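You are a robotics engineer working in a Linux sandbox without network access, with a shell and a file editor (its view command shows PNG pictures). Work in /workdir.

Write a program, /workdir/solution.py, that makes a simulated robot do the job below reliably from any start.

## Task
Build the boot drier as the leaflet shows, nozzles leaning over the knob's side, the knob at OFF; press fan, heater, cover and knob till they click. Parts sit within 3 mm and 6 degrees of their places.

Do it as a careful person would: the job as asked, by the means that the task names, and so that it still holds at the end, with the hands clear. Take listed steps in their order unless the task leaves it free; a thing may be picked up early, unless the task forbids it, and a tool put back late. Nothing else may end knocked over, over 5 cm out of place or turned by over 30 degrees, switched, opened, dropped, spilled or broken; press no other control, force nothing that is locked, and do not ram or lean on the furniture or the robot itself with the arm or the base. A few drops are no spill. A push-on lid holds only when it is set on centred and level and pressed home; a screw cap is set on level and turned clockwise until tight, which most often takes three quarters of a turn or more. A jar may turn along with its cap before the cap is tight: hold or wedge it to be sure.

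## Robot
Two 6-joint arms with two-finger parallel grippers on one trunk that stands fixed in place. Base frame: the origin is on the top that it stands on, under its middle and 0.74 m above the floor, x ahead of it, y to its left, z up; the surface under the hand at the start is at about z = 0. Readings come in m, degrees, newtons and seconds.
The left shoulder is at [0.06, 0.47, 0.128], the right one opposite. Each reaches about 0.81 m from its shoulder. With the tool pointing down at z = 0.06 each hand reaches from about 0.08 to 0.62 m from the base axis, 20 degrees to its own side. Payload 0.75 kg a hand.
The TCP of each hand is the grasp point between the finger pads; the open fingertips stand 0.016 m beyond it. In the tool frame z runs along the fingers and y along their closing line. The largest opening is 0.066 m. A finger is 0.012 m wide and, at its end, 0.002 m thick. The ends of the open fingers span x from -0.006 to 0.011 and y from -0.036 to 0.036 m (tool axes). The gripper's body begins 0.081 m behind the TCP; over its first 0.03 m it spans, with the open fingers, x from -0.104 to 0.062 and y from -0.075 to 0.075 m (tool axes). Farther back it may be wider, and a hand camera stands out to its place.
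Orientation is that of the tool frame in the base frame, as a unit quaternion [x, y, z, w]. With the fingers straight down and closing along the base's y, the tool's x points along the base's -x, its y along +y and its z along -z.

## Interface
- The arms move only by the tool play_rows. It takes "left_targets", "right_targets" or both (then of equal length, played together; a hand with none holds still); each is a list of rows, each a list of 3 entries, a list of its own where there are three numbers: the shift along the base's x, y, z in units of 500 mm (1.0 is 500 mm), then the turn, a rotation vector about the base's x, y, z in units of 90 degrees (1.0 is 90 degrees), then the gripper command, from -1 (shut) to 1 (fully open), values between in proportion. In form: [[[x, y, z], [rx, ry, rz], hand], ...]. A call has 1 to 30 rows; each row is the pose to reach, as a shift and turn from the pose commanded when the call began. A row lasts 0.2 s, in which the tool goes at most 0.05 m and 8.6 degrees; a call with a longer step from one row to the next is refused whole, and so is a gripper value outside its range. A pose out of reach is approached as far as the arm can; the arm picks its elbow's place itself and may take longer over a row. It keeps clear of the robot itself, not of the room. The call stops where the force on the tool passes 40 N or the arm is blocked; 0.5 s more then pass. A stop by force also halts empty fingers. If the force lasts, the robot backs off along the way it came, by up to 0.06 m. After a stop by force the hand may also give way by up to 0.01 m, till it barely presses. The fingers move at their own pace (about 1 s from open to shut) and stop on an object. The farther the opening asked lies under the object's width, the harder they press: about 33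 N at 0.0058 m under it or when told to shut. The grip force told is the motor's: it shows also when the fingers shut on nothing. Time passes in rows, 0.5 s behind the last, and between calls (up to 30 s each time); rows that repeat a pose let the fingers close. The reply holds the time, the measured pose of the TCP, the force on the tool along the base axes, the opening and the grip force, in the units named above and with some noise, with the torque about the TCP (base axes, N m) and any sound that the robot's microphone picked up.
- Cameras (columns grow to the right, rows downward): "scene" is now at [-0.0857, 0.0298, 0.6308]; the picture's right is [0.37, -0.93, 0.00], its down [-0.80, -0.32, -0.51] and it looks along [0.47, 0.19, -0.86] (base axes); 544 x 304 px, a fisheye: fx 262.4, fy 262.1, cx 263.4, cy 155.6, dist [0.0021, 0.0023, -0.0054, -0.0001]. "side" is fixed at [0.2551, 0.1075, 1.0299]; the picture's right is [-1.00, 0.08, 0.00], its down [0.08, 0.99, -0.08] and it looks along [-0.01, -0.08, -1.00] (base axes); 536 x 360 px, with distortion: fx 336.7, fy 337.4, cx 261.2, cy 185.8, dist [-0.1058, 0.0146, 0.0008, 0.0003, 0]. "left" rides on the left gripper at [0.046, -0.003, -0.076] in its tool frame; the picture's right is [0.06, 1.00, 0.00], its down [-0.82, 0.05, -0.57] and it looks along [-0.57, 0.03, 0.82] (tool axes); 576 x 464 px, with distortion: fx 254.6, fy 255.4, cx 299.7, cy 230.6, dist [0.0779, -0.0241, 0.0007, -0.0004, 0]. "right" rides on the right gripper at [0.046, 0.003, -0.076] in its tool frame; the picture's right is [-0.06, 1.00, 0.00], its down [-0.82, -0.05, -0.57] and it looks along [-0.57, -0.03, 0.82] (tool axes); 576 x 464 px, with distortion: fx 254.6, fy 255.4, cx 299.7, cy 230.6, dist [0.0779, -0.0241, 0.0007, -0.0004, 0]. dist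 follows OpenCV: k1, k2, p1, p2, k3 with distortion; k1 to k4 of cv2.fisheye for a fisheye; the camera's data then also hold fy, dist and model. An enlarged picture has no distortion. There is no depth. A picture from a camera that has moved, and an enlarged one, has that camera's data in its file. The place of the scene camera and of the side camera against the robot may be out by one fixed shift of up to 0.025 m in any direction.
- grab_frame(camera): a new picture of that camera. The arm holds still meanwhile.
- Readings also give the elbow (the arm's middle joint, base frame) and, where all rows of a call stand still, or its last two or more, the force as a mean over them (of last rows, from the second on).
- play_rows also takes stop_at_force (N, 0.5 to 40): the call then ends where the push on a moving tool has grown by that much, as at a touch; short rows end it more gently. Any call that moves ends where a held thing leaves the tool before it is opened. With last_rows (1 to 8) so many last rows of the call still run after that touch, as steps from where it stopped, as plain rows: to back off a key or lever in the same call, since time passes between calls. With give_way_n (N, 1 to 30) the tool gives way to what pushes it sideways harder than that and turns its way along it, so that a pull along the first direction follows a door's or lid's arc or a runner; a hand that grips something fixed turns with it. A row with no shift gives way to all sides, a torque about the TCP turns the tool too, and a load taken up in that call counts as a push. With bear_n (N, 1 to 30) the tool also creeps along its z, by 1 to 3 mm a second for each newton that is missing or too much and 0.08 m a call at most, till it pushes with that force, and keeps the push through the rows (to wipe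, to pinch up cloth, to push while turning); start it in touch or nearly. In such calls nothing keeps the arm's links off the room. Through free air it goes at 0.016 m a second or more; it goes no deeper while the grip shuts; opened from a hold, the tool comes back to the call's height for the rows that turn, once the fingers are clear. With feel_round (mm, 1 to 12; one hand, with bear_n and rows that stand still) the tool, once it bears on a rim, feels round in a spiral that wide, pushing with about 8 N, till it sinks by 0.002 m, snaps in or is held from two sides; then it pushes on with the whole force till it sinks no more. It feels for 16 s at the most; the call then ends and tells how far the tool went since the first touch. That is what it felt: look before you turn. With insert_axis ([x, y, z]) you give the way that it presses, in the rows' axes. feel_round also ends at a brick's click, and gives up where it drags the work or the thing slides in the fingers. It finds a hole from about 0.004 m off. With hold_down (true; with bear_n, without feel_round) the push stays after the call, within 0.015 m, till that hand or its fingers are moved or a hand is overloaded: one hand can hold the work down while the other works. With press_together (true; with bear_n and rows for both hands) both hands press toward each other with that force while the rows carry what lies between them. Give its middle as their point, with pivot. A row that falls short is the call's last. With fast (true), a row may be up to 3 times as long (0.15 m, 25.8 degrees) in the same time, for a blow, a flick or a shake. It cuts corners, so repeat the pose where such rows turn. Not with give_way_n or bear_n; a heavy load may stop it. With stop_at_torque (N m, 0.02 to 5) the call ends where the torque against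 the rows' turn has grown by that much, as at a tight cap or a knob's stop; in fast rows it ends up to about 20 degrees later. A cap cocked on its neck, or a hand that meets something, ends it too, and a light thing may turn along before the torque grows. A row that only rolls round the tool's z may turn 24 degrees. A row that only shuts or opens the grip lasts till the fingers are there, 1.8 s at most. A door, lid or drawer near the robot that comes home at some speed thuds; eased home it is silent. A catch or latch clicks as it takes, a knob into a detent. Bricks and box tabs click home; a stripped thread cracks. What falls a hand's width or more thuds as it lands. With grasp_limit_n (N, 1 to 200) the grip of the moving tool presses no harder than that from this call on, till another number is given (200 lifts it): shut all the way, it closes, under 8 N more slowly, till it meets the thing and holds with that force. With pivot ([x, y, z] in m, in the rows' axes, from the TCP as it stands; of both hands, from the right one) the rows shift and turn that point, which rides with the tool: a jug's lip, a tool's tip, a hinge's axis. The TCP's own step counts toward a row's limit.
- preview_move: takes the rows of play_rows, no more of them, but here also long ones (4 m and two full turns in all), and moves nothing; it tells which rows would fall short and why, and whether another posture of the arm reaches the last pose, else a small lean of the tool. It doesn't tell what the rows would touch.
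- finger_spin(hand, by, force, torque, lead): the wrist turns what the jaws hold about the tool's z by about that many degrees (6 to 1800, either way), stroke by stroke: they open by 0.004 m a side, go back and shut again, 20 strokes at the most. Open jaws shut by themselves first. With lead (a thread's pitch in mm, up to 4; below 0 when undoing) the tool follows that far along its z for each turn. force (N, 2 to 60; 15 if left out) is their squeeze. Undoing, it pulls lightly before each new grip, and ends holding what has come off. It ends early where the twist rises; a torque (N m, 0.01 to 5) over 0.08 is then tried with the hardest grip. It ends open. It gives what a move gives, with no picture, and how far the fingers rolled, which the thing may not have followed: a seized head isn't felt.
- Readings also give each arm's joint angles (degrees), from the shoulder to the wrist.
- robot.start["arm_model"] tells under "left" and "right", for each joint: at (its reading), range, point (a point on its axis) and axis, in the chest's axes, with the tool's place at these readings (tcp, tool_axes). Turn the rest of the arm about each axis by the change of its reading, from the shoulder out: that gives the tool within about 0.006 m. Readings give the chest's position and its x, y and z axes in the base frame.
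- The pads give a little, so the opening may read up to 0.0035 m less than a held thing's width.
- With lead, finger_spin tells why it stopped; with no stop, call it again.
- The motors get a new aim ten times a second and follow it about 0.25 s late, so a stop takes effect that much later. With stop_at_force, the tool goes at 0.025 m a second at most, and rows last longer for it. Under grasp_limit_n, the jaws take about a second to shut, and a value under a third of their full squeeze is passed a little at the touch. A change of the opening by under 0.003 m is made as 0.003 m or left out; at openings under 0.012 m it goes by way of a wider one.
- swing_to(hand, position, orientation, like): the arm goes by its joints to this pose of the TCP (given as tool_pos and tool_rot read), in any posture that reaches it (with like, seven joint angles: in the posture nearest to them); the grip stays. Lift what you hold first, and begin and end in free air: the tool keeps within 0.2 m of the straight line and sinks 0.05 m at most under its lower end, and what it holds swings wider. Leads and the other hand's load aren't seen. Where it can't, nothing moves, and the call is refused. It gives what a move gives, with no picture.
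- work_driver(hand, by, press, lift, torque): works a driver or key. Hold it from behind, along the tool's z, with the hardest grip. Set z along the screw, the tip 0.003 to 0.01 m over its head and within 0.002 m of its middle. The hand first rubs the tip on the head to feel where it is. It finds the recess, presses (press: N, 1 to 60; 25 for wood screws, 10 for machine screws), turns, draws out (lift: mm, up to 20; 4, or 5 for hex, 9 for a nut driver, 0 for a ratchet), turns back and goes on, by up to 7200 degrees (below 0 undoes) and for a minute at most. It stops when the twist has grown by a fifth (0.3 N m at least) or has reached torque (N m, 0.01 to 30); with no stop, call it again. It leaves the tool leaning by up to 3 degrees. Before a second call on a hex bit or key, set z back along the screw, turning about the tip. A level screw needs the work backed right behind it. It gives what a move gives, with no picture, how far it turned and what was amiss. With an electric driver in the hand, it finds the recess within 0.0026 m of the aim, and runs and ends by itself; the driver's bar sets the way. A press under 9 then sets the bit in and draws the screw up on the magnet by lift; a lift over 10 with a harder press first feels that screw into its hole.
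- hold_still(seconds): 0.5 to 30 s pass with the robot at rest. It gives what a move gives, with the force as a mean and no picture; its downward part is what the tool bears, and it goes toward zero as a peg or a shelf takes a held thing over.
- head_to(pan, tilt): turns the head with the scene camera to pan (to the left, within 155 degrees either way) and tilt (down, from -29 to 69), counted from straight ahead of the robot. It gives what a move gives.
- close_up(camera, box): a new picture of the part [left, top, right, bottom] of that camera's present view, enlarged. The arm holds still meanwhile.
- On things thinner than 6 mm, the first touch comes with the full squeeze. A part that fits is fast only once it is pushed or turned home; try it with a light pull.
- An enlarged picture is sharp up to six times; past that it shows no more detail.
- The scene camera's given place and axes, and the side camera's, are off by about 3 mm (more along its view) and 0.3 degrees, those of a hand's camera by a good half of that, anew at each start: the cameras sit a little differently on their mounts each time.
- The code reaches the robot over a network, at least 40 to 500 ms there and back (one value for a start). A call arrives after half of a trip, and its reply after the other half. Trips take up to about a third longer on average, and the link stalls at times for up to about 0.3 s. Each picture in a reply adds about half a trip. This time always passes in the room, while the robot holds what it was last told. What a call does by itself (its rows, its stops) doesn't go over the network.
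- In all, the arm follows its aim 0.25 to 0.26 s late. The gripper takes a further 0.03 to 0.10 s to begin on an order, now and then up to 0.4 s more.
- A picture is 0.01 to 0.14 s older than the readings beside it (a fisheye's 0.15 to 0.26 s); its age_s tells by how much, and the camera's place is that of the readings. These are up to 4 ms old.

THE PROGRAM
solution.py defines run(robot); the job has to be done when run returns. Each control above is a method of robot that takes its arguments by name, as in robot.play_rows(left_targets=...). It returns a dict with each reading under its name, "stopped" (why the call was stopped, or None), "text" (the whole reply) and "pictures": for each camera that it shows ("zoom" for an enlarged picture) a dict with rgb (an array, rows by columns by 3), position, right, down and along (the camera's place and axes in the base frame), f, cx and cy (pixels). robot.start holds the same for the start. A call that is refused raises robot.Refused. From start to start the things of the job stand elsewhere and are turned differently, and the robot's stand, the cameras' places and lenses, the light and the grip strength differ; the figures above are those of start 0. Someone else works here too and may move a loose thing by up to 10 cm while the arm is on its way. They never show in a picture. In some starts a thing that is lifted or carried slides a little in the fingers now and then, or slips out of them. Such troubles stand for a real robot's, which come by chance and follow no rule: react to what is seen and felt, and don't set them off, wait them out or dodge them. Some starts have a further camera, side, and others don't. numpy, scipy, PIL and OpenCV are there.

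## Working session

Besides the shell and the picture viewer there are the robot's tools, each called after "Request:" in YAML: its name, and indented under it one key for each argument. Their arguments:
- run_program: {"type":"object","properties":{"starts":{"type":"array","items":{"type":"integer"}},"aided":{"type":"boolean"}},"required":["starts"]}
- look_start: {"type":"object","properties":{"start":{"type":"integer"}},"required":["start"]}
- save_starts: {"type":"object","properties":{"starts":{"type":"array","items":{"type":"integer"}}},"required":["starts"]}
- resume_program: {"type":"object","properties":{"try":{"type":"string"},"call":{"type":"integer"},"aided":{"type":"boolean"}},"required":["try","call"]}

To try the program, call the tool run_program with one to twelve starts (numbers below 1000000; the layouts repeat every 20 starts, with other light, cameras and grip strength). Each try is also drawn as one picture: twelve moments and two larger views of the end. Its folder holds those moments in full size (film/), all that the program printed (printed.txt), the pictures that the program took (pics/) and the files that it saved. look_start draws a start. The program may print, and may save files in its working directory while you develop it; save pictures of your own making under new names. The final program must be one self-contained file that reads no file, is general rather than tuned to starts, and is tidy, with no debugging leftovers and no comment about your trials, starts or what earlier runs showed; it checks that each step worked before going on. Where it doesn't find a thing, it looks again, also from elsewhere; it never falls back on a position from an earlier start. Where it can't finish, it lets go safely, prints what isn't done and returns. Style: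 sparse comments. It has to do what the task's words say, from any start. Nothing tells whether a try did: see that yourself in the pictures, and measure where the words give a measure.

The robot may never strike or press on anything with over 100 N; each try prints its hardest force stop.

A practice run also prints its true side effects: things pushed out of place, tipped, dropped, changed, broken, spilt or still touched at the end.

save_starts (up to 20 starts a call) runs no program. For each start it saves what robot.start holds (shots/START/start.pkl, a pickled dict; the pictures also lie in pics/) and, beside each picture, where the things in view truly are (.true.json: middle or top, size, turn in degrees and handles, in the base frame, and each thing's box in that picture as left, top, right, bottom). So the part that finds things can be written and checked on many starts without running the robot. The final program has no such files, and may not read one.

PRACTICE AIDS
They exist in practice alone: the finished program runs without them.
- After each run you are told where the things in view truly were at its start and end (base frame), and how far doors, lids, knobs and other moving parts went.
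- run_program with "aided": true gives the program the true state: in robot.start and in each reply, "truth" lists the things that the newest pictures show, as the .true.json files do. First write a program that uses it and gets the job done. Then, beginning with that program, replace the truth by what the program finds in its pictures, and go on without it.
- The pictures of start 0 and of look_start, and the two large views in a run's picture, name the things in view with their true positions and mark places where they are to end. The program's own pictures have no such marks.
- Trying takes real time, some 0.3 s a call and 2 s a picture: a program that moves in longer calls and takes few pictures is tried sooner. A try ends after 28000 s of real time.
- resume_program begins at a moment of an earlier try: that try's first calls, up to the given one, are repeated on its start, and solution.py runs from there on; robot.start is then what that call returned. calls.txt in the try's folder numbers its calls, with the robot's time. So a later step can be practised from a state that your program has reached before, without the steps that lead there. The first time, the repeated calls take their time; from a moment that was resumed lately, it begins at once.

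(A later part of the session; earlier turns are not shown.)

Request:
run_program:
  starts: [1,4,5,7,8,9,13,16]
  aided: true

```text
start 1: the program ran to its end; ended at 1794 s after 1183 calls; force stops 0; side effects: none; picture: runs/022_start1/film.png
truly, at the start (base frame, m): drier case middle [0.32, 0.025, 0.034], turned -90.0 degrees; air filter middle [0.41, 0.19, 0.024], turned -90.0 degrees; air tube middle [0.447, -0.257, 0.061], turned 94.0 degrees; toe nozzle middle [0.371, 0.307, 0.04], turned 78.0 degrees; air tube middle [0.208, -0.04, 0.061], turned -78.0 degrees; toe nozzle middle [0.296, -0.273, 0.04], turned 74.0 degrees; fan wheel middle [0.318, 0.195, 0.021], turned 149.0 degrees; heater block middle [0.269, 0.298, 0.015], turned -180.0 degrees; drier cover middle [0.34, -0.165, 0.022], turned 0.0 degrees; timer knob middle [0.195, 0.311, 0.013], turned -142.0 degrees; drier kit board middle [0.34, 0.025, 0.008], turned -90.0 degrees; drier leaflet middle [0.603, 0.022, 0.133], turned -92.0 degrees
truly, at the end (base frame, m): drier case middle [0.317, 0.028, 0.034], turned -88.0 degrees; air filter middle [0.338, 0.101, 0.036], turned 93.0 degrees; air tube middle [0.339, 0.088, 0.12], turned 92.0 degrees; toe nozzle middle [0.333, -0.033, 0.189], turned -88.0 degrees; air tube middle [0.343, -0.032, 0.12], turned -88.0 degrees; toe nozzle middle [0.329, 0.087, 0.189], turned -88.0 degrees; fan wheel middle [0.341, 0.037, 0.039], turned -27.0 degrees; heater block middle [0.344, -0.033, 0.035], turned 93.0 degrees; drier cover middle [0.341, 0.029, 0.071], turned -88.0 degrees; timer knob middle [0.274, -0.034, 0.049], turned -88.0 degrees
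Trouble: dev drop
Trouble: dev drop
Trouble: dev drop
Trouble: dev drop
Trouble: dev drop
Trouble: dev drop
The boot drier is built.
D fil D fan D hea D cov D tub tub noz D noz kno calls 1183 pics 397 sim 1790 real 1992

start 4: the program ran to its end; ended at 829 s after 497 calls; force stops 0; side effects: none; picture: runs/022_start4/film.png
truly, at the start (base frame, m): drier case middle [0.267, 0.033, 0.032], turned -1.0 degrees; air filter middle [0.41, 0.24, 0.024], turned -90.0 degrees; air tube middle [0.43, -0.23, 0.061], turned -90.0 degrees; toe nozzle middle [0.352, 0.351, 0.04], turned -99.0 degrees; air tube middle [0.324, -0.217, 0.061], turned 70.0 degrees; toe nozzle middle [0.26, -0.23, 0.04], turned -90.0 degrees; fan wheel middle [0.262, 0.299, 0.021], turned -141.0 degrees; heater block middle [0.41, 0.3, 0.023], turned -90.0 degrees; drier cover middle [0.34, -0.115, 0.022], turned 0.0 degrees; timer knob middle [0.248, 0.185, 0.015], turned 61.0 degrees; drier kit board middle [0.34, 0.075, 0.008], turned -90.0 degrees; drier leaflet middle [0.596, 0.07, 0.133], turned -91.0 degrees
truly, at the end (base frame, m): drier case middle [0.266, 0.036, 0.032], turned -1.0 degrees; air filter middle [0.194, 0.062, 0.033], turned 179.0 degrees; air tube middle [0.43, -0.23, 0.061], turned -90.0 degrees; toe nozzle middle [0.352, 0.351, 0.04], turned -99.0 degrees; air tube middle [0.324, -0.217, 0.061], turned 70.0 degrees; toe nozzle middle [0.26, -0.23, 0.04], turned -90.0 degrees; fan wheel middle [0.258, 0.061, 0.037], turned 59.0 degrees; heater block middle [0.323, 0.06, 0.036], turned -1.0 degrees; drier cover middle [0.34, -0.115, 0.022], turned 0.0 degrees; timer knob middle [0.248, 0.185, 0.015], turned 61.0 degrees
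Trouble: dev drop
Trouble: the heater isn't where it was
Trouble: can't find the heater
Trouble: the right arm doesn't get there
Not done: heater, cover, tube, tube, nozzle, nozzle, knob
fil fan D + hea? + hea? X calls 497 pics 209 sim 829 real 955

start 5: the program ran to its end; ended at 1080 s after 749 calls; force stops 0; side effects: none; picture: runs/022_start5/film.png
truly, at the start (base frame, m): drier case middle [0.27, -0.026, 0.034], turned -15.0 degrees; air filter middle [0.36, 0.14, 0.024], turned -90.0 degrees; air tube middle [0.399, -0.327, 0.061], turned -18.0 degrees; toe nozzle middle [0.387, 0.212, 0.04], turned -3.0 degrees; air tube middle [0.287, -0.321, 0.061], turned -18.0 degrees; toe nozzle middle [0.182, -0.323, 0.04], turned 105.0 degrees; fan wheel middle [0.208, 0.178, 0.021], turned 19.0 degrees; heater block middle [0.205, 0.255, 0.015], turned -165.0 degrees; drier cover middle [0.29, -0.215, 0.022], turned 0.0 degrees; timer knob middle [0.293, 0.219, 0.015], turned 162.0 degrees; drier kit board middle [0.29, -0.025, 0.008], turned -90.0 degrees; drier leaflet middle [0.557, 0.065, 0.133], turned -95.0 degrees
truly, at the end (base frame, m): drier case middle [0.269, -0.024, 0.034], turned -15.0 degrees; air filter middle [0.205, 0.018, 0.036], turned -15.0 degrees; air tube middle [0.333, -0.016, 0.12], turned -15.0 degrees; toe nozzle middle [0.433, 0.009, 0.026], turned -180.0 degrees; air tube middle [0.218, 0.015, 0.12], turned -15.0 degrees; toe nozzle middle [0.215, 0.005, 0.189], turned -15.0 degrees; fan wheel middle [0.268, 0.001, 0.039], turned -76.0 degrees; heater block middle [0.335, -0.017, 0.035], turned -15.0 degrees; drier cover middle [0.275, -0.001, 0.071], turned -15.0 degrees; timer knob middle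 [0.293, 0.219, 0.015], turned 162.0 degrees
Trouble: dev drop
Trouble: dev drop
Trouble: dev drop
Trouble: dev drop
Trouble: dev drop
Trouble: the nozzle isn't where it was
Trouble: no way to hold the nozzle
Trouble: no way to hold the nozzle
Trouble: no way to hold the nozzle
Trouble: no way to hold the nozzle
Trouble: no way to hold the nozzle
Not done: nozzle, knob
fil D fan D hea D cov? + cov D tub D noz X calls 749 pics 283 sim 1076 real 1284

start 7: the program ran to its end; ended at 1283 s after 884 calls; force stops 0; side effects: none; picture: runs/022_start7/film.png
truly, at the start (base frame, m): drier case middle [0.269, 0.081, 0.032], turned -170.0 degrees; air filter middle [0.41, 0.19, 0.024], turned -90.0 degrees; air tube middle [0.357, -0.256, 0.061], turned 117.0 degrees; toe nozzle middle [0.366, 0.32, 0.04], turned 25.0 degrees; air tube middle [0.137, -0.157, 0.018], turned -10.0 degrees; toe nozzle middle [0.26, -0.28, 0.04], turned -90.0 degrees; fan wheel middle [0.285, 0.22, 0.021], turned -90.0 degrees; heater block middle [0.41, 0.25, 0.023], turned -90.0 degrees; drier cover middle [0.355, -0.105, 0.022], turned 175.0 degrees; timer knob middle [0.211, 0.22, 0.015], turned 79.0 degrees; drier kit board middle [0.34, 0.025, 0.008], turned -90.0 degrees; drier leaflet middle [0.617, -0.048, 0.133], turned -89.0 degrees
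truly, at the end (base frame, m): drier case middle [0.266, 0.083, 0.032], turned -171.0 degrees; air filter middle [0.341, 0.071, 0.036], turned -171.0 degrees; air tube middle [0.328, 0.068, 0.12], turned 10.0 degrees; toe nozzle middle [0.325, 0.078, 0.189], turned -170.0 degrees; air tube middle [0.21, 0.049, 0.118], turned -171.0 degrees; toe nozzle middle [0.207, 0.059, 0.187], turned -171.0 degrees; fan wheel middle [0.278, 0.06, 0.038], turned 99.0 degrees; heater block middle [0.209, 0.049, 0.033], turned -171.0 degrees; drier cover middle [0.27, 0.059, 0.07], turned -171.0 degrees; timer knob middle [0.2, 0.118, 0.047], turned -170.0 degrees
Trouble: dev drop
Trouble: dev drop
Trouble: dev drop
Trouble: dev drop
The boot drier is built.
fil fan D hea D cov D tub D tub noz noz kno calls 884 pics 273 sim 1280 real 1540

start 8: the program ran to its end; ended at 1277 s after 870 calls; force stops 0; side effects: none; picture: runs/022_start8/film.png
truly, at the start (base frame, m): drier case middle [0.253, 0.03, 0.032], turned 4.0 degrees; air filter middle [0.41, 0.19, 0.024], turned -90.0 degrees; air tube middle [0.395, -0.256, 0.061], turned 90.0 degrees; toe nozzle middle [0.441, 0.318, 0.04], turned -35.0 degrees; air tube middle [0.339, -0.282, 0.061], turned 57.0 degrees; toe nozzle middle [0.212, -0.253, 0.04], turned -80.0 degrees; fan wheel middle [0.193, 0.318, 0.019], turned 118.0 degrees; heater block middle [0.282, 0.226, 0.015], turned -176.0 degrees; drier cover middle [0.34, -0.165, 0.022], turned 0.0 degrees; timer knob middle [0.329, 0.317, 0.015], turned 95.0 degrees; drier kit board middle [0.34, 0.025, 0.008], turned -90.0 degrees; drier leaflet middle [0.611, 0.071, 0.133], turned -86.0 degrees
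truly, at the end (base frame, m): drier case middle [0.252, 0.031, 0.032], turned 4.0 degrees; air filter middle [0.178, 0.051, 0.033], turned -176.0 degrees; air tube middle [0.309, 0.059, 0.12], turned -176.0 degrees; toe nozzle middle [0.189, 0.042, 0.187], turned 4.0 degrees; air tube middle [0.19, 0.052, 0.118], turned -176.0 degrees; toe nozzle middle [0.309, 0.049, 0.189], turned 4.0 degrees; fan wheel middle [0.243, 0.055, 0.037], turned -57.0 degrees; heater block middle [0.313, 0.059, 0.035], turned 4.0 degrees; drier cover middle [0.25, 0.055, 0.07], turned 4.0 degrees; timer knob middle [0.315, -0.011, 0.049], turned 4.0 degrees
Trouble: dev drop
Trouble: dev drop
Trouble: dev drop
Trouble: dev drop
Trouble: dev drop
Trouble: dev drop
The boot drier is built.
fil D fan D hea D cov D D tub D noz noz kno calls 870 pics 291 sim 1274 real 1511

start 9: the program ran to its end; ended at 1058 s after 748 calls; force stops 0; side effects: none; picture: runs/022_start9/film.png
truly, at the start (base frame, m): drier case middle [0.32, 0.025, 0.034], turned -90.0 degrees; air filter middle [0.41, 0.19, 0.024], turned -90.0 degrees; air tube middle [0.387, -0.274, 0.061], turned -109.0 degrees; toe nozzle middle [0.44, 0.31, 0.04], turned -63.0 degrees; air tube middle [0.324, -0.278, 0.061], turned -55.0 degrees; toe nozzle middle [0.194, -0.283, 0.038], turned 9.0 degrees; fan wheel middle [0.334, 0.262, 0.021], turned 172.0 degrees; heater block middle [0.198, 0.131, 0.014], turned -180.0 degrees; drier cover middle [0.34, -0.165, 0.022], turned 0.0 degrees; timer knob middle [0.304, 0.328, 0.015], turned 0.0 degrees; drier kit board middle [0.34, 0.025, 0.008], turned -90.0 degrees; drier leaflet middle [0.595, 0.113, 0.133], turned -90.0 degrees
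truly, at the end (base frame, m): drier case middle [0.32, 0.026, 0.034], turned -90.0 degrees; air filter middle [0.343, 0.099, 0.036], turned -90.0 degrees; air tube middle [0.344, 0.086, 0.12], turned 90.0 degrees; toe nozzle middle [0.331, 0.172, 0.024], turned -76.0 degrees; air tube middle [0.345, -0.034, 0.12], turned 91.0 degrees; toe nozzle middle [0.334, 0.085, 0.189], turned -90.0 degrees; fan wheel middle [0.344, 0.034, 0.039], turned 1.0 degrees; heater block middle [0.345, -0.036, 0.035], turned -89.0 degrees; drier cover middle [0.344, 0.026, 0.071], turned -90.0 degrees; timer knob middle [0.304, 0.328, 0.015], turned 0.0 degrees
Trouble: dev drop
Trouble: dev drop
Trouble: dev drop
Trouble: dev drop
Trouble: no way to hold the nozzle
Trouble: no way to hold the nozzle
Trouble: no way to hold the nozzle
Trouble: no way to hold the nozzle
Trouble: no way to hold the nozzle
Trouble: no way to hold the nozzle
Not done: nozzle, knob
fil fan D hea D + cov tub D tub D noz X calls 748 pics 278 sim 1055 real 1228

start 13: the program ran to its end; ended at 1109 s after 756 calls; force stops 0; side effects: none; picture: runs/022_start13/film.png
truly, at the start (base frame, m): drier case middle [0.27, -0.025, 0.034], turned -90.0 degrees; air filter middle [0.36, 0.14, 0.024], turned -90.0 degrees; air tube middle [0.348, -0.303, 0.061], turned -45.0 degrees; toe nozzle middle [0.341, 0.277, 0.04], turned 134.0 degrees; air tube middle [0.274, -0.3, 0.061], turned -10.0 degrees; toe nozzle middle [0.178, -0.314, 0.04], turned 85.0 degrees; fan wheel middle [0.167, 0.155, 0.021], turned -5.0 degrees; heater block middle [0.272, 0.125, 0.015], turned -173.0 degrees; drier cover middle [0.29, -0.215, 0.022], turned 0.0 degrees; timer knob middle [0.148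, 0.272, 0.014], turned 126.0 degrees; drier kit board middle [0.29, -0.025, 0.008], turned -90.0 degrees; drier leaflet middle [0.541, -0.004, 0.133], turned -89.0 degrees
truly, at the end (base frame, m): drier case middle [0.27, -0.024, 0.034], turned -90.0 degrees; air filter middle [0.294, 0.048, 0.036], turned -90.0 degrees; air tube middle [0.296, -0.084, 0.12], turned -90.0 degrees; toe nozzle middle [0.284, 0.036, 0.189], turned -90.0 degrees; air tube middle [0.295, 0.036, 0.12], turned -90.0 degrees; toe nozzle middle [0.286, -0.083, 0.189], turned -90.0 degrees; fan wheel middle [0.295, -0.016, 0.039], turned -150.0 degrees; heater block middle [0.295, -0.086, 0.035], turned -90.0 degrees; drier cover middle [0.295, -0.024, 0.071], turned -90.0 degrees; timer knob middle [0.225, -0.084, 0.049], turned -91.0 degrees
Trouble: dev drop
Trouble: dev drop
Trouble: dev drop
Trouble: dev drop
The boot drier is built.
fil D fan D hea D cov tub tub D noz kno? + kno calls 756 pics 252 sim 1106 real 1343

start 16: the program ran to its end; ended at 1348 s after 916 calls; force stops 0; side effects: none; picture: runs/022_start16/film.png
truly, at the start (base frame, m): drier case middle [0.228, 0.021, 0.032], turned -158.0 degrees; air filter middle [0.41, 0.19, 0.024], turned -90.0 degrees; air tube middle [0.43, -0.28, 0.061], turned -90.0 degrees; toe nozzle middle [0.405, 0.32, 0.04], turned -90.0 degrees; air tube middle [0.355, -0.28, 0.061], turned -90.0 degrees; toe nozzle middle [0.189, -0.282, 0.038], turned -4.0 degrees; fan wheel middle [0.238, 0.329, 0.021], turned 34.0 degrees; heater block middle [0.215, 0.24, 0.015], turned 168.0 degrees; drier cover middle [0.34, -0.165, 0.022], turned 0.0 degrees; timer knob middle [0.349, 0.262, 0.015], turned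 -115.0 degrees; drier kit board middle [0.34, 0.025, 0.008], turned -90.0 degrees; drier leaflet middle [0.605, 0.019, 0.133], turned -91.0 degrees
truly, at the end (base frame, m): drier case middle [0.228, 0.021, 0.032], turned -158.0 degrees; air filter middle [0.304, 0.026, 0.036], turned -158.0 degrees; air tube middle [0.179, -0.025, 0.117], turned -158.0 degrees; toe nozzle middle [0.173, -0.015, 0.186], turned -158.0 degrees; air tube middle [0.29, 0.02, 0.12], turned 22.0 degrees; toe nozzle middle [0.285, 0.029, 0.189], turned -158.0 degrees; fan wheel middle [0.244, 0.001, 0.038], turned 112.0 degrees; heater block middle [0.18, -0.026, 0.032], turned -157.0 degrees; drier cover middle [0.236, -0.002, 0.07], turned 22.0 degrees; timer knob middle [0.155, 0.04, 0.046], turned -167.0 degrees
Trouble: dev drop
Trouble: dev drop
Trouble: dev drop
Trouble: dev drop
The boot drier is built.
fil fan? + fan D hea D cov tub tub D noz noz D + kno calls 916 pics 306 sim 1345 real 1674
```

```bash
cd /workdir; grep -A400 "DROP knob" runs/022_start16/log.txt | grep -E "DROP|ADOPT|knob|PRESS|SEATED" | cut -c1-110 | head -14; echo; grep -A600 "DROP heater" runs/022_start4/log.txt | grep -E "DROP|ADOPT|heater|PRESS|SEATED|TROUBLE|push [23]|HUNT|swing" | cut -c1-150 | head -60;  for s in 5 9; do grep -A600 "DROP nozzle" runs/022_start$s/log.txt | grep -E "DROP|ADOPT|PICK|HUNT|TRUE gave" | cut -c1-150|head -8; done
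```

```text
848 1267 DROP knob [155.2  37.6  64.3] tilt 2
855 1285    obs v274 knob True 0.74 184 [  4.9   1.9 -11.7  -0.6   2.3 -10. ] 
855 1285    obs v274 knob True 0.74 184 [  4.9   1.9 -11.7  -0.6   2.3 -10. ] 
855 1285 ADOPT True [156.9  38.9  44.9] tilt 1
870 1288    obs v286 knob True 0.74 192 [  4.8   0.5 -10.7   0.3   0.2   0. ] 
870 1288 PRESS
899 1330    obs v293 knob True 0.74 42 [-0.8 -0.3  0.5  0.3 -0.6  0. ] 
899 1330 SEATED knob snap True done True [ 0.1 -0.7 -1.2 -0.6 -2.  -9.9]
916 1345    obs v306 knob True 0.74 192 [  5.5   0.5 -11.9   0.4   0.5   0.1] 
916 1345 END knob [ 0.1 -0.7 -1.1 -1.1 -2.4 -9.8]

187 311 DROP heater [323.   56.7  57.4] tilt 1
189 315 TROUBLE ('dev drop',)
192 326   swing l 1 [  0.  -36.3 111.7   0.  104.3   0. ] err [-0.   0.2 -0.3  0.  -0.1 -0. ]
193 326    obs v61 heater True 0.30 324 [-0.9  1.  -3.2 -3.4 -5.7 -2.1] 
193 326 ADOPT True [323.   59.1  30.8] tilt 8
208 329    obs v73 heater True 0.32 335 [-0.5 -0.3  1.4  0.1 -0.3  0. ] 
208 329 PRESS
210 343   swing l 1 [-56.5  28.9  75.6  -2.6  74.   30.6] err [-0.   0.2 -0.3 -0.1  0.3 -0. ]
232 366    obs v80 heater False 0.04 186 [-0.8 -0.1  0.6  0.3 -1.7  0.2] 
232 366    obs v81 heater True 0.23 286 [-0.5 -0.5 -1.3  1.1 -0.3  0.6] 
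232 366 SEATED heater snap False done False [-0.3 -0.3 -5.1 -1.5 -6.3 -1.1]
232 366 PRESS
234 372   swing l 1 [-56.5  28.4  76.7  -2.5  73.5  30.7] err [-0.  -0.2  0.5 -0.1 -0.1  0.1]
260 400    obs v88 heater False 0.06 181 [-0.7 -0.1  1.3  0.5 -1.7  0.3] 
260 400    obs v89 heater True 0.24 287 [-0.6 -0.3  0.8  0.2 -0.1  0.2] 
260 400 SEATED heater snap False done False [-0.4 -0.5 -5.1 -1.3 -6.4 -0.9]
260 400    TRUE pick heater block {'centre': [0.323, 0.06, 0.036], 'yaw': -1.0, 'tilt': 56, 'foot_top_z': [0.019, 0.053]}
260 400 PICK left heater 18 lean 13 [322.   59.9  29.5] tilt 7
262 409   swing l 1 [-56.   20.   90.8  -3.9  54.9  33.1] err [ 0.1  0.1  0.1  0.1 -0.3 -0.2]
264 410    obs v90 heater False 0.05 124 [-0.1  0.1 -0.   0.1  0.   0.2] 
268 418    obs v91 heater True 0.30 335 [-0.2  0.2 -0.1  0.5  0.  -0. ] 
268 418    TRUE pick heater block {'centre': [0.323, 0.06, 0.036], 'yaw': -1.0, 'tilt': 56, 'foot_top_z': [0.019, 0.053]}
268 418 PICK left heater 18 lean 9 [317.   72.7  82.5] tilt 11
270 430   swing l 2 [-59.9  22.6  75.6   5.7  79.6  24.4] err [ 0.1 -0.  -0.  -0.1 -0.1  0.1]
272 431    obs v93 heater False 0.12 121 [ 0.8  0.1  0.4  0.   0.2 -0.1] 
274 433    obs v94 heater True 0.45 651 [-0.   0.1  0.  -0.1 -0.1 -0. ] 
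274 433    TRUE pick heater block {'centre': [0.323, 0.06, 0.036], 'yaw': -1.0, 'tilt': 56, 'foot_top_z': [0.019, 0.053]}
274 433 PICK left heater 18 lean 47 [318.8  65.9  75.6] tilt 174
277 453   swing l 2 [-44.    7.1 114.8 -62.3  32.2 -90. ] err [-0.1  0.  -0.2  0.1  0.   0.1]
279 454    obs v95 heater False 0.00 251 [ 0. -0. -0.  0.  0. -0.] 
281 456    obs v96 heater True 0.35 393 [ 3.1 -0.   0.4 -0.1 -5.3  0.1] 
281 456    TRUE pick heater block {'centre': [0.323, 0.06, 0.036], 'yaw': -1.0, 'tilt': 56, 'foot_top_z': [0.019, 0.053]}
281 456 PICK left heater 18 lean 11 [310.5  59.8  34.7] tilt 1
284 473   swing l 2 [-54.9  21.1  87.5  -9.5  61.3  34.9] err [-0.1  0.1 -0.   0.2 -0.1 -0.4]
286 474    obs v97 heater True 0.23 135 [-0.3  0.2  0.1 -0.   0.1 -0. ] 
289 479    obs v98 heater False 0.20 161 [ 0.1  0.1  0.2 -0.   0.1 -0.1] 
289 479 TROUBLE ("the heater isn't where it was",)
292 490   swing l 1 [ -0.  -36.4 111.8   0.  104.6  -0.4] err [-0.   0.  -0.1  0.   0.1 -0.4]
302 492    obs v105 heater False 0.05 483 [ 0.5  0.2 -0.7 -0.  -0.  -0. ] 
337 510 SURVEY ['heater']
337 510 HUNT heater
339 524   swing l 1 [-54.2  21.3  67.6  -3.3  70.2  -2.5] err [ 0.1  0.2 -0.3 -0.   0.2  0.2]
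342 530   swing l 1 [-26.6   1.   94.7  -1.2  68.3 -10.5] err [ 0.1 -0.1 -0.   0.  -0.   0.1]
345 536   swing l 1 [-57.7  -6.4 102.1  -3.3  83.  -36.1] err [-0.1 -0.4  0.3 -0.1 -0.1 -0. ]
354 556   swing l 1 [-59.9   5.4  89.2  -5.5  72.5   7.1] err [-0.   0.   0.3 -0.1 -0.2  0.1]
363 581   swing l 1 [-32.8   3.1  91.7 -11.9  92.6 -46.2] err [ 0.1 -0.1 -0.   0.  -0.1 -0. ]
368 593   swing l 1 [ -0.  -36.3 111.8  -0.  104.6  -0.3] err [-0.   0.2 -0.2 -0.   0.1 -0.3]
370 601   swing r 1 [55.9 21.5 67.6  0.6 69.  -0.5] err [-0.   0.2 -0.2 -0.  -0.1 -0.1]
379 623   swing r 1 [28.3  1.1 94.9 -1.7 67.2  7.4] err [-0.1 -0.1  0.1 -0.1 -0.1 -0.2]
382 628   swing r 1 [ 58.8  -6.1 101.4   0.5  82.3  32.9] err [ 0.  -0.3  0.2 -0.1 -0.3  0.3]
387 636   swing r 1 [ 61.5   5.8  88.3   2.6  72.1 -10.6] err [-0.1  0.  -0.2  0.1  0.2 -0.5]
393 644    obs v155 heater False 0.08 354 [ 4.7 -0.4 -7.3 -6.8 -4.7 -1.4] 
394 653   swing r 1 [34.5  3.6 91.5  9.2 91.6 43.1] err [-0.1 -0.1  0.3  0.2 -0.2  0.1]
396 654 TROUBLE ("can't find the heater",)
399 665   swing r 1 [ -0.1 -36.3 111.7   0.  104.8   0.2] err [-0.1  0.1 -0.3  0.   0.3  0.2]
443 683 SURVEY ['heater']
443 683 HUNT heater
445 697   swing l 1 [-54.1  21.   68.   -3.4  70.3  -2.7] err [ 0.   0.  -0.1 -0.   0.4 -0. ]
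448 702   swing l 1 [-26.6   1.   94.9  -1.2  68.2 -10.6] err [-0.  -0.1 -0.   0.1 -0.1 -0. ]
451 708   swing l 1 [-57.4  -6.  101.9  -3.2  82.8 -36.2] err [ 0.   0.1  0.   0.  -0.2 -0. ]
586 900 DROP nozzle [217.1   9.1 290. ] tilt 0
591 911 ADOPT False [208.8   5.3 190. ] tilt 0
606 914 PICK right nozzle 43 lean 15 [ 176.9 -324.2   39.9] tilt 0
661 1013 PICK left nozzle 35 lean 39 [440.9  24.   24.6] tilt 96
749 1076    TRUE gave up toe nozzle {'centre': [0.433, 0.009, 0.026], 'yaw': -180.0, 'tilt': 96, 'foot_top_z': [-0.003, 0.056]}
749 1076    TRUE gave up toe nozzle {'centre': [0.215, 0.005, 0.189], 'yaw': -15.0, 'tilt': 0, 'foot_top_z': [0.155, 0.223]}
561 841 DROP nozzle [384.9 182.  202.5] tilt 2
568 860 ADOPT False [336.7  87.2 189.4] tilt 0
583 863 PICK right nozzle 43 lean 15 [ 197.8 -283.    39. ] tilt 15
617 933 PICK left nozzle 43 lean 15 [140.5 -39.5  34.1] tilt 0
748 1055    TRUE gave up toe nozzle {'centre': [0.331, 0.172, 0.024], 'yaw': -76.0, 'tilt': 70, 'foot_top_z': [-0.013, 0.062]}
748 1055    TRUE gave up toe nozzle {'centre': [0.334, 0.085, 0.189], 'yaw': -90.0, 'tilt': 0, 'foot_top_z': [0.155, 0.223]}
```

```bash
cd /workdir && ls && cat mk.sh && wc -l src/* && cp -r src src_022 && cat src/i_job.py
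```

```text
P.json
b1.py
b2.py
ba.py
dev.py
e1.py
e2.py
e3.py
e4.py
e5.py
ed.py
exp1.py
exp2.py
exp3.py
f1.py
f2.py
f3.py
f3.sh
gb.pkl
grid.py
k1.py
k2.py
lib0.py
m1.py
m2.py
m3.py
m4.py
m5.py
m6.py
m7.py
mk.sh
mont.py
p1.py
p2.py
p3.py
p4.py
p5.py
p6.py
p7.py
pics
pm.py
runs
s1.py
s2.py
s3.py
sh.py
shots
solution.py
src
src_008
src_014
src_016
src_019
start0
t1.py
t2.py
t3.py
t4.py
t5.py
t6.py
t7.py
t8.py
t9.py
v
zdev.py
cd /workdir; cat src/*.py > solution.py; [ "$1" = final ] || cat zdev.py >> solution.py; python3 -c "import ast;ast.parse(open('solution.py').read())"; python3 -m pyflakes solution.py 2>/dev/null | head
   80 src/a_geom.py
   72 src/b_shape.py
  178 src/c_parts.py
  240 src/d_vision.py
   93 src/e_belief.py
  311 src/f_world.py
  311 src/g_arm.py
  209 src/h_plan.py
  410 src/i_job.py
 1904 total


# ---------------------------------------------------------------- the job

NUDGES = np.diag([4 * MM, 4 * MM, 0, 0, 0, 3])[[0, 1, 5]]
ROCKING = np.r_[NUDGES, np.diag([0, 0, 1 * MM, 0.8, 0.8, 0])[2:5]]
MISFITS = np.diag([0, 0, 5 * MM, 3, 3, 0])[2:5]
GENTLE, LIGHT, FIRM = 7, 11, 33  # N
SURVEY_POSES = ((230, 190, 25, 0), (260, 90, 70, 12), (330, 250, -10, -12))  # x, y, heading, lean
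HUNT_POSES = ((360, 30, 55, 20), (430, 280, 20, 15), *SURVEY_POSES)


class Seat:
    """A place in the case or in the part of another seat, with the heights above it of its mouth and of free air.

    A part that snaps in has a crown, the height at which it can be pressed."""

    def __init__(self, parts, on, place, entry, rise, crown=0):
        self.parts, self.on, self.local = parts, on, at(*place)
        self.entry, self.rise, self.crown = entry * MM, rise * MM, crown * MM
        self.part, self.approach, self.jammed, self.snapped, self.presses = None, None, False, False, 0

    @property
    def host(self):
        return self.on.part if isinstance(self.on, Seat) else self.on

    @property
    def T(self):
        return self.host.T @ self.local

    def holds(self, shift, degrees):
        """Whether a part sits here, within so many mm and degrees."""
        if self.part is None:
            return False
        middle = pose(p=self.part.kind.shape.middle)
        return not differ(self.local @ middle, self.part.local @ middle, shift, degrees)

    @property
    def done(self):
        return self.snapped if self.crown else self.holds(2.4, 4.5)

    def vacate(self):
        if self.part:
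            self.part.attach(None)
        self.part, self.snapped, self.presses = None, False, 0


class Builder(World):
    def __init__(self, robot):
        super().__init__(robot)
        self.arms, self.shunned = [Arm(self, 'left', 1), Arm(self, 'right', -1)], []
        cover = Seat([self.cover], self.case, (0, 0, 47.8), 7.2, 35, 26.8)
        tubes = [Seat(self.tubes, cover, (x, 0, 10.2), 22.3, 42) for x in (-60, 60)]
        self.seats = [Seat([self.filter], self.case, (-72, 0, 12), 16, 56),
                      Seat([self.fan], self.case, (-8, 0, 18), 17, 52, 29),
                      Seat([self.heater], self.case, (62, 0, 11.5), 12.5, 58, 34),
                      cover, *tubes, *[Seat(self.nozzles, tube, (0, 0, 90), 20, 45) for tube in tubes],
                      Seat([self.knob], self.case, (60, -70, 34.2), 9.8, 31, 18)]

    def loose(self):
        return [thing for thing in (self.case, *self.parts) if thing.parent is None]

    def observe_build(self, views):
        return self.observe(views, self.case, moves=ROCKING, company=[seat.part for seat in self.seats if seat.part])

    def travel(self, arm, q, space=-3 * MM):
        if arm.strain(q) == np.inf:
            raise NoWay('out of reach')
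        room = Room([(t.kind, t.T) for t in self.things if t.known and t is not arm.held])
        arm.swing(route(arm, room, q, space))

    def park(self, *arms):
        for arm in arms:
            if not arm.parked:
                self.travel(arm, arm.home)

    def glance(self, thing):
        return [self.zoom(thing.middle, 1.3 * thing.kind.shape.radius)]

    def survey(self):
        """Finds every loose thing with the head camera and checks the seated ones, the arms out of its way."""
        self.park(*self.arms)
        for pan in (0, 15, -15):
            self.aim_head(pan)
            views = self.overview()
            if not (self.board.known or self.find_board(views)):
                continue
            self.leaflet.known = self.leaflet.known or self.find_leaflet(views)
            if self.case.known and not self.observe_build(self.glance(self.case)):
                self.case.known = not self.cover.known  # a fallen cover may hide it
            for thing in self.loose():
                if thing.known and thing is not self.case:
                    thing.known = self.observe(self.glance(thing), thing, moves=NUDGES) is not False
            for thing in self.loose():
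                thing.known = thing.known or self.find(views, thing, self.zoom)
            if all(thing.known for thing in self.loose()):
                break
        if not self.case.known:
            raise Trouble("can't find the case")
        for seat in self.seats:
            if seat.part and self.observe(self.glance(seat.part), seat.part, moves=MISFITS) is False:
                part = seat.part
                if self.find(views, part, self.zoom):
                    seat.vacate()
                part.known = True

    def hover(self, arm, spots):
        """Yields hand-camera views from a few places over the board."""
        self.park(*(other for other in self.arms if other is not arm))
        arm.grip(WIDEST)
        for x, y, heading, lean in spots:
            R = rz(-heading * arm.side) @ ry(180 - lean)
            for z in (205, 280):
                try:
                    self.travel(arm, arm.solve(at(x, y * arm.side, z, R)), MARGIN)
                except NoWay:
                    continue
                yield [arm.look()]
                break

    def take_in(self, views, skip=()):
        """Learns from all that these views show; returns the loose things that aren't where they were."""
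        if self.orient(views) is False:
            return []
        things = [t for t in (self.case, *self.parts) if t.known and t not in skip]
        things.sort(key=lambda t: -t.kind.shape.radius / norm(t.middle - views[0].camera[:3, 3]) ** 0.5)
        return [t for t in things if self.observe(views, t) is False and t.parent is None]

    def calibrate(self, arm):
        """The fingers show how the camera sits, and known things how the joint readings are off."""
        for views in self.hover(arm, SURVEY_POSES):
            self.observe(views, arm.tips)
            self.take_in(views)
        arm.calibrated = bool(self.orient([arm.look()]))
        if not arm.calibrated:
            raise Trouble(f"the {arm.name} camera doesn't see what the head saw")

    def hunt(self, part):
        """Looks for a part with the hand cameras."""
        for arm in self.arms:
            for views in self.hover(arm, HUNT_POSES):
                self.orient(views)
                if self.find(views, part, arm.look):
                    return
        raise Trouble(f"can't find the {part.name}")

    def adopt(self, part):
        """Looks whether a dropped part has fallen into its seat."""
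        seat = next(seat for seat in self.seats if part in seat.parts and not seat.part)
        part.reset(seat.local, seat.host, spread((0.5, 0.5, 3), 2))
        views = self.glance(part)
        if (self.observe(views, part, moves=np.r_[NUDGES, MISFITS])
                and self.explained(views[0], part.kind.shape, part.T, self.around(part)) > 0.05):
            seat.part, part.known = part, True
        else:
            part.attach(None)

    def pick(self, arm, part, grasp, width, opening):
        """Takes a part, unless it has moved so much that a new plan is due."""
        planned = part.T @ grasp
        arm.grip(opening)
        self.travel(arm, arm.solve(shifted(planned, UP * LIFT)))
        views = [arm.look()]
        for thing in self.take_in(views, [part]):
            if norm(thing.middle - part.middle) < 0.1 and self.observe(self.glance(thing), thing) is False:
                raise Trouble(f"the {thing.name} isn't where it was")
        for height in (18 * MM, 3 * MM, 0):
            if not self.observe(views if height > 10 * MM else [arm.look()], part, moves=NUDGES):
                if height > 10 * MM and self.find(views, part, arm.look):
                    return
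                part.known = True
                raise Trouble(f"the {part.name} isn't where it was")
            if differ(planned, part.T @ grasp, 10, 12):
                return
            arm.settle(shifted(part.T @ grasp, UP * height), (1.6 if height else 0.8) * MM)
        arm.grip(0)
        if not -5 * MM < arm.gap - width < 3 * MM:
            arm.grip(opening)
            raise Trouble(f'missed the {part.name}')
        arm.held, arm.width = part, width
        error = delta(inv(grasp), inv(arm.tool.T) @ part.T) * [1, 0, 1, 0, 1, 0]
        part.reset(moved(inv(grasp), error), arm.tool, spread(0.4, 0.6))
        part.loosen(arm.slides().T @ arm.slides() / 25)
        arm.rise(14 * MM, 4 * MM, rest=False)
        arm.rise(LIFT - 14 * MM, 8 * MM)
        self.check_load(arm, [arm.look()])

    def confirm(self, glances, thing, moves):
        """Looks at a thing from two sides; whether either of them showed it."""
        return any([self.observe(views, thing, moves=moves, witness=other) for views, other in (glances, glances[::-1])])

    def check_load(self, arm, hand, head=None):
        if arm.empty or not self.confirm((hand, head or self.glance(arm.held)), arm.held, arm.slides()):
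            raise Trouble(f"the {arm.held.name} isn't in the hand as it was")

    def set_down(self, arm, part, T):
        """Puts the held part down, unless it has slid so much that a new plan is due."""
        grasp = inv(part.local)
        self.travel(arm, arm.solve(shifted(T @ grasp, UP * LIFT)))
        views = [arm.look()]
        self.take_in(views, [part])
        self.check_load(arm, views)
        if differ(grasp, inv(part.local), 4, 6):
            return
        arm.settle(shifted(T @ inv(part.local), UP * 7 * MM), 1.6 * MM)
        arm.bear_down(T @ inv(part.local), UP, -8 * MM, GENTLE)
        arm.let_go(wide_opening(arm.width))
        level = self.resting(part.kind, self.upright(part.T, part.kind))[0][0]
        part.reset(level, None, spread((2, 2, 0.7), (0.7, 0.7, 2)))
        arm.rise(LIFT)
        if not self.observe([arm.look()], part, moves=NUDGES):
            raise Trouble(f"the {part.name} didn't stay where it was put")

    def sight(self, arm, seat, afresh=False):
        """Measures the seat and the held part from the head and from the hand; returns these views."""
        hand, head = [arm.look()], [self.zoom(seat.T[:3, 3], 0.13)]
        if afresh:
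            seen = self.observe_build(head)
            self.orient(hand)
            if not (seen or self.observe_build(hand)):
                raise Trouble("the case isn't where it was")
        if arm.held:
            self.check_load(arm, hand, head)
        hosts = [seat.host]
        while hosts[-1].parent:
            hosts.append(hosts[-1].parent)
        seen = [self.observe(views, host) for views in (head, hand) for host in hosts[::-1]]
        return (hand, head) if afresh or any(seen) else self.sight(arm, seat, True)

    def insert(self, arm, part, seat, twin):
        """Puts the held part in its seat, unless one of them has moved so much that a new plan is due."""
        def goal(height=0, aside=(0, 0, 0)):
            return shifted(seat.T @ pose(p=UP * height) @ twin @ inv(part.local), aside)

        def sink(line, floor, limit):
            arm.bear_down(line, seat.T[:3, 2], floor, limit)
            if arm.snaps > snaps:
                return 0
            self.sight(arm, seat, True)
            return (inv(seat.T) @ part.T @ inv(twin))[2, 3]

        grasp, planned, snaps = inv(part.local), seat.T, arm.snaps
        seat.approach = arm, twin @ grasp
        self.travel(arm, arm.solve(goal(seat.rise)))
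        self.sight(arm, seat, True)
        across = unit(arm.tool.T[:3, 1] * [1, 1, 0]) * 2 * MM
        along = np.cross(across, UP)
        for aside in (0 * UP, 0 * UP, along, -along, across, -across):
            for gap in (10, 4, 3, 3):
                if differ(planned, seat.T, 15, 10) or differ(grasp, inv(part.local), 4, 6):
                    return
                arm.glide(goal(seat.entry + gap * MM, aside))
                self.sight(arm, seat)
                if gap < 5 and arm.miss(goal(seat.entry + gap * MM, aside)) < 1.1 * MM:
                    break
            centre = inv(seat.T) @ goal()
            height = sink(goal(0, aside), -3 * MM, LIGHT)
            if height < seat.entry - 3.5 * MM:
                break
        else:
            seat.jammed = True
            raise Trouble(f"the {part.name} won't go in")
        for _ in range(2):
            if arm.snaps == snaps and (seat.crown or height > 1.5 * MM):
                floor = (inv(seat.T) @ arm.tool.T - centre)[2, 3] - height - 5 * MM
                before, height = height, sink(seat.T @ centre, floor, 0.66 * arm.squeeze)
                if before - height < 1 * MM:
                    break
        arm.let_go(narrow_opening(arm.width))
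        seat.part, seat.snapped = part, arm.snaps > snaps
        lift = pose(p=UP * height * (height > 3 * MM and not seat.snapped))
        part.reset(seat.local @ lift, seat.host, spread((0.4, 0.4, 0.7), (0.7, 0.7, 1.5)))
        arm.rise(seat.rise)
        seat.snapped = arm.snaps > snaps
        self.verify(arm, seat)

    def verify(self, arm, seat):
        part = seat.part
        if not (self.confirm(self.sight(arm, seat, True), part, MISFITS) or seat.snapped):
            seat.vacate()
            raise Trouble(f"the {part.name} isn't in its seat")

    def press(self, seat):
        """Presses a part home with the shut fingertips."""
        def goal(height=0):
            R = (seat.T @ tool)[:3, :3]
            return pose(R, apply(seat.T, UP * (seat.crown + height)) - R @ TIP)

        (arm, tool), seat.presses = seat.approach, seat.presses + 1
        proud, snaps = max((seat.part.local - seat.local)[2, 3], 0), arm.snaps
        arm.grip(0)
        self.travel(arm, arm.solve(goal(proud + 20 * MM)))
        self.sight(arm, seat, True)
        for height in (10 * MM, 5 * MM):
            arm.settle(goal(proud + height))
            self.sight(arm, seat)
        arm.bear_down(goal(), seat.T[:3, 2], -7 * MM, FIRM)
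        seat.snapped = arm.snaps > snaps
        arm.glide(goal(seat.rise))
        seat.part.loosen(spread((0.3, 0.3, 2), 1))
        self.verify(arm, seat)

    def fill(self, seat):
        """Brings a part to its seat, by way of other places if it needs another grasp."""
        def effort(part):
            distance = norm(part.middle - seat.T[:3, 3]) + 0.3 * (tilt_of(part.T) > 45)
            return part.parent not in [arm.tool for arm in self.arms], part.parent is not None, part.known, distance

        part = min(seat.parts, key=effort)
        if not part.known:
            self.hunt(part)
        for _ in range(14):
            holder = next((arm for arm in self.arms if arm.held), None)
            for tight in (False, True):
                planner = Planner(self, part, seat, holder, tight)
                leg = planner.plan([] if holder else self.shunned)
                if leg:
                    break
            else:
                raise Trouble('no way to hold the ' + part.name)
            k, target, final = leg
            arm, grasp, width = planner.choices[k]
            self.park(*(other for other in self.arms if other is not arm))
            if not holder:
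                self.shunned.append(k)
                self.pick(arm, part, grasp, width, planner.opening(width))
            elif final:
                self.insert(arm, part, seat, inv(seat.T) @ target)
            else:
                self.set_down(arm, part, target)
                self.shunned, seat.jammed = [], seat.jammed and bool(arm.held)
            if seat.part:
                return

    def recover(self):
        """Gets the hands clear, then looks at everything anew."""
        for arm in self.arms:
            if not arm.parked:
                if arm.tool.T[2, 3] < 0.25:
                    with suppress(Trouble):
                        arm.rise(LIFT)
                arm.anchor()
            if arm.held and arm.empty:
                part, arm.held = arm.held, None
                part.attach(None)
                part.known = False
                self.park(*self.arms)
                self.adopt(part)
        self.survey()

    def persist(self, done, step, tries=12):
        """Repeats a step till it is done, and recovers after any trouble."""
        troubled = False
        for _ in range(tries):
            try:
                if troubled:
                    self.recover()
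                troubled = False
                if done():
                    return True
                step()
            except Trouble as trouble:
                print('Trouble:', trouble)
                troubled = True
        return done()

    def prepare(self):
        if not self.case.known:
            for arm in self.arms:
                arm.anchor()
                arm.swing([arm.home])
            self.survey()
        for arm in self.arms:
            if not arm.calibrated:
                self.calibrate(arm)

    def advance(self, seat):
        if seat.crown and seat.approach and seat.presses < 2 and seat.holds(seat.entry / MM - 2, 15):
            self.press(seat)
        else:
            seat.vacate()
            self.fill(seat)

    def build(self):
        if not self.persist(lambda: all(arm.calibrated for arm in self.arms), self.prepare, 3):
            return
        for _ in range(3):
            for seat in self.seats:
                self.shunned = []
                if not self.persist(lambda: seat.done, partial(self.advance, seat)) and not seat.holds(3, 6):
                    return
            with suppress(Trouble):
                self.survey()
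            if all(seat.done for seat in self.seats):
                return

    def stand_down(self):
        """Sets down what is still held and takes the hands away."""
        for arm in self.arms:
            self.persist(lambda: not arm.held,
                         lambda: self.set_down(arm, arm.held, Planner(self, arm.held, None, arm).shelve()), 3)
        self.persist(lambda: all(arm.parked for arm in self.arms), lambda: self.park(*self.arms), 3)


def run(robot):
    builder = Builder(robot)
    builder.build()
    builder.stand_down()
    missing = [seat.parts[0].name for seat in builder.seats if not seat.done]
    print('Not done: ' + ', '.join(missing) if missing else 'The boot drier is built.')
```

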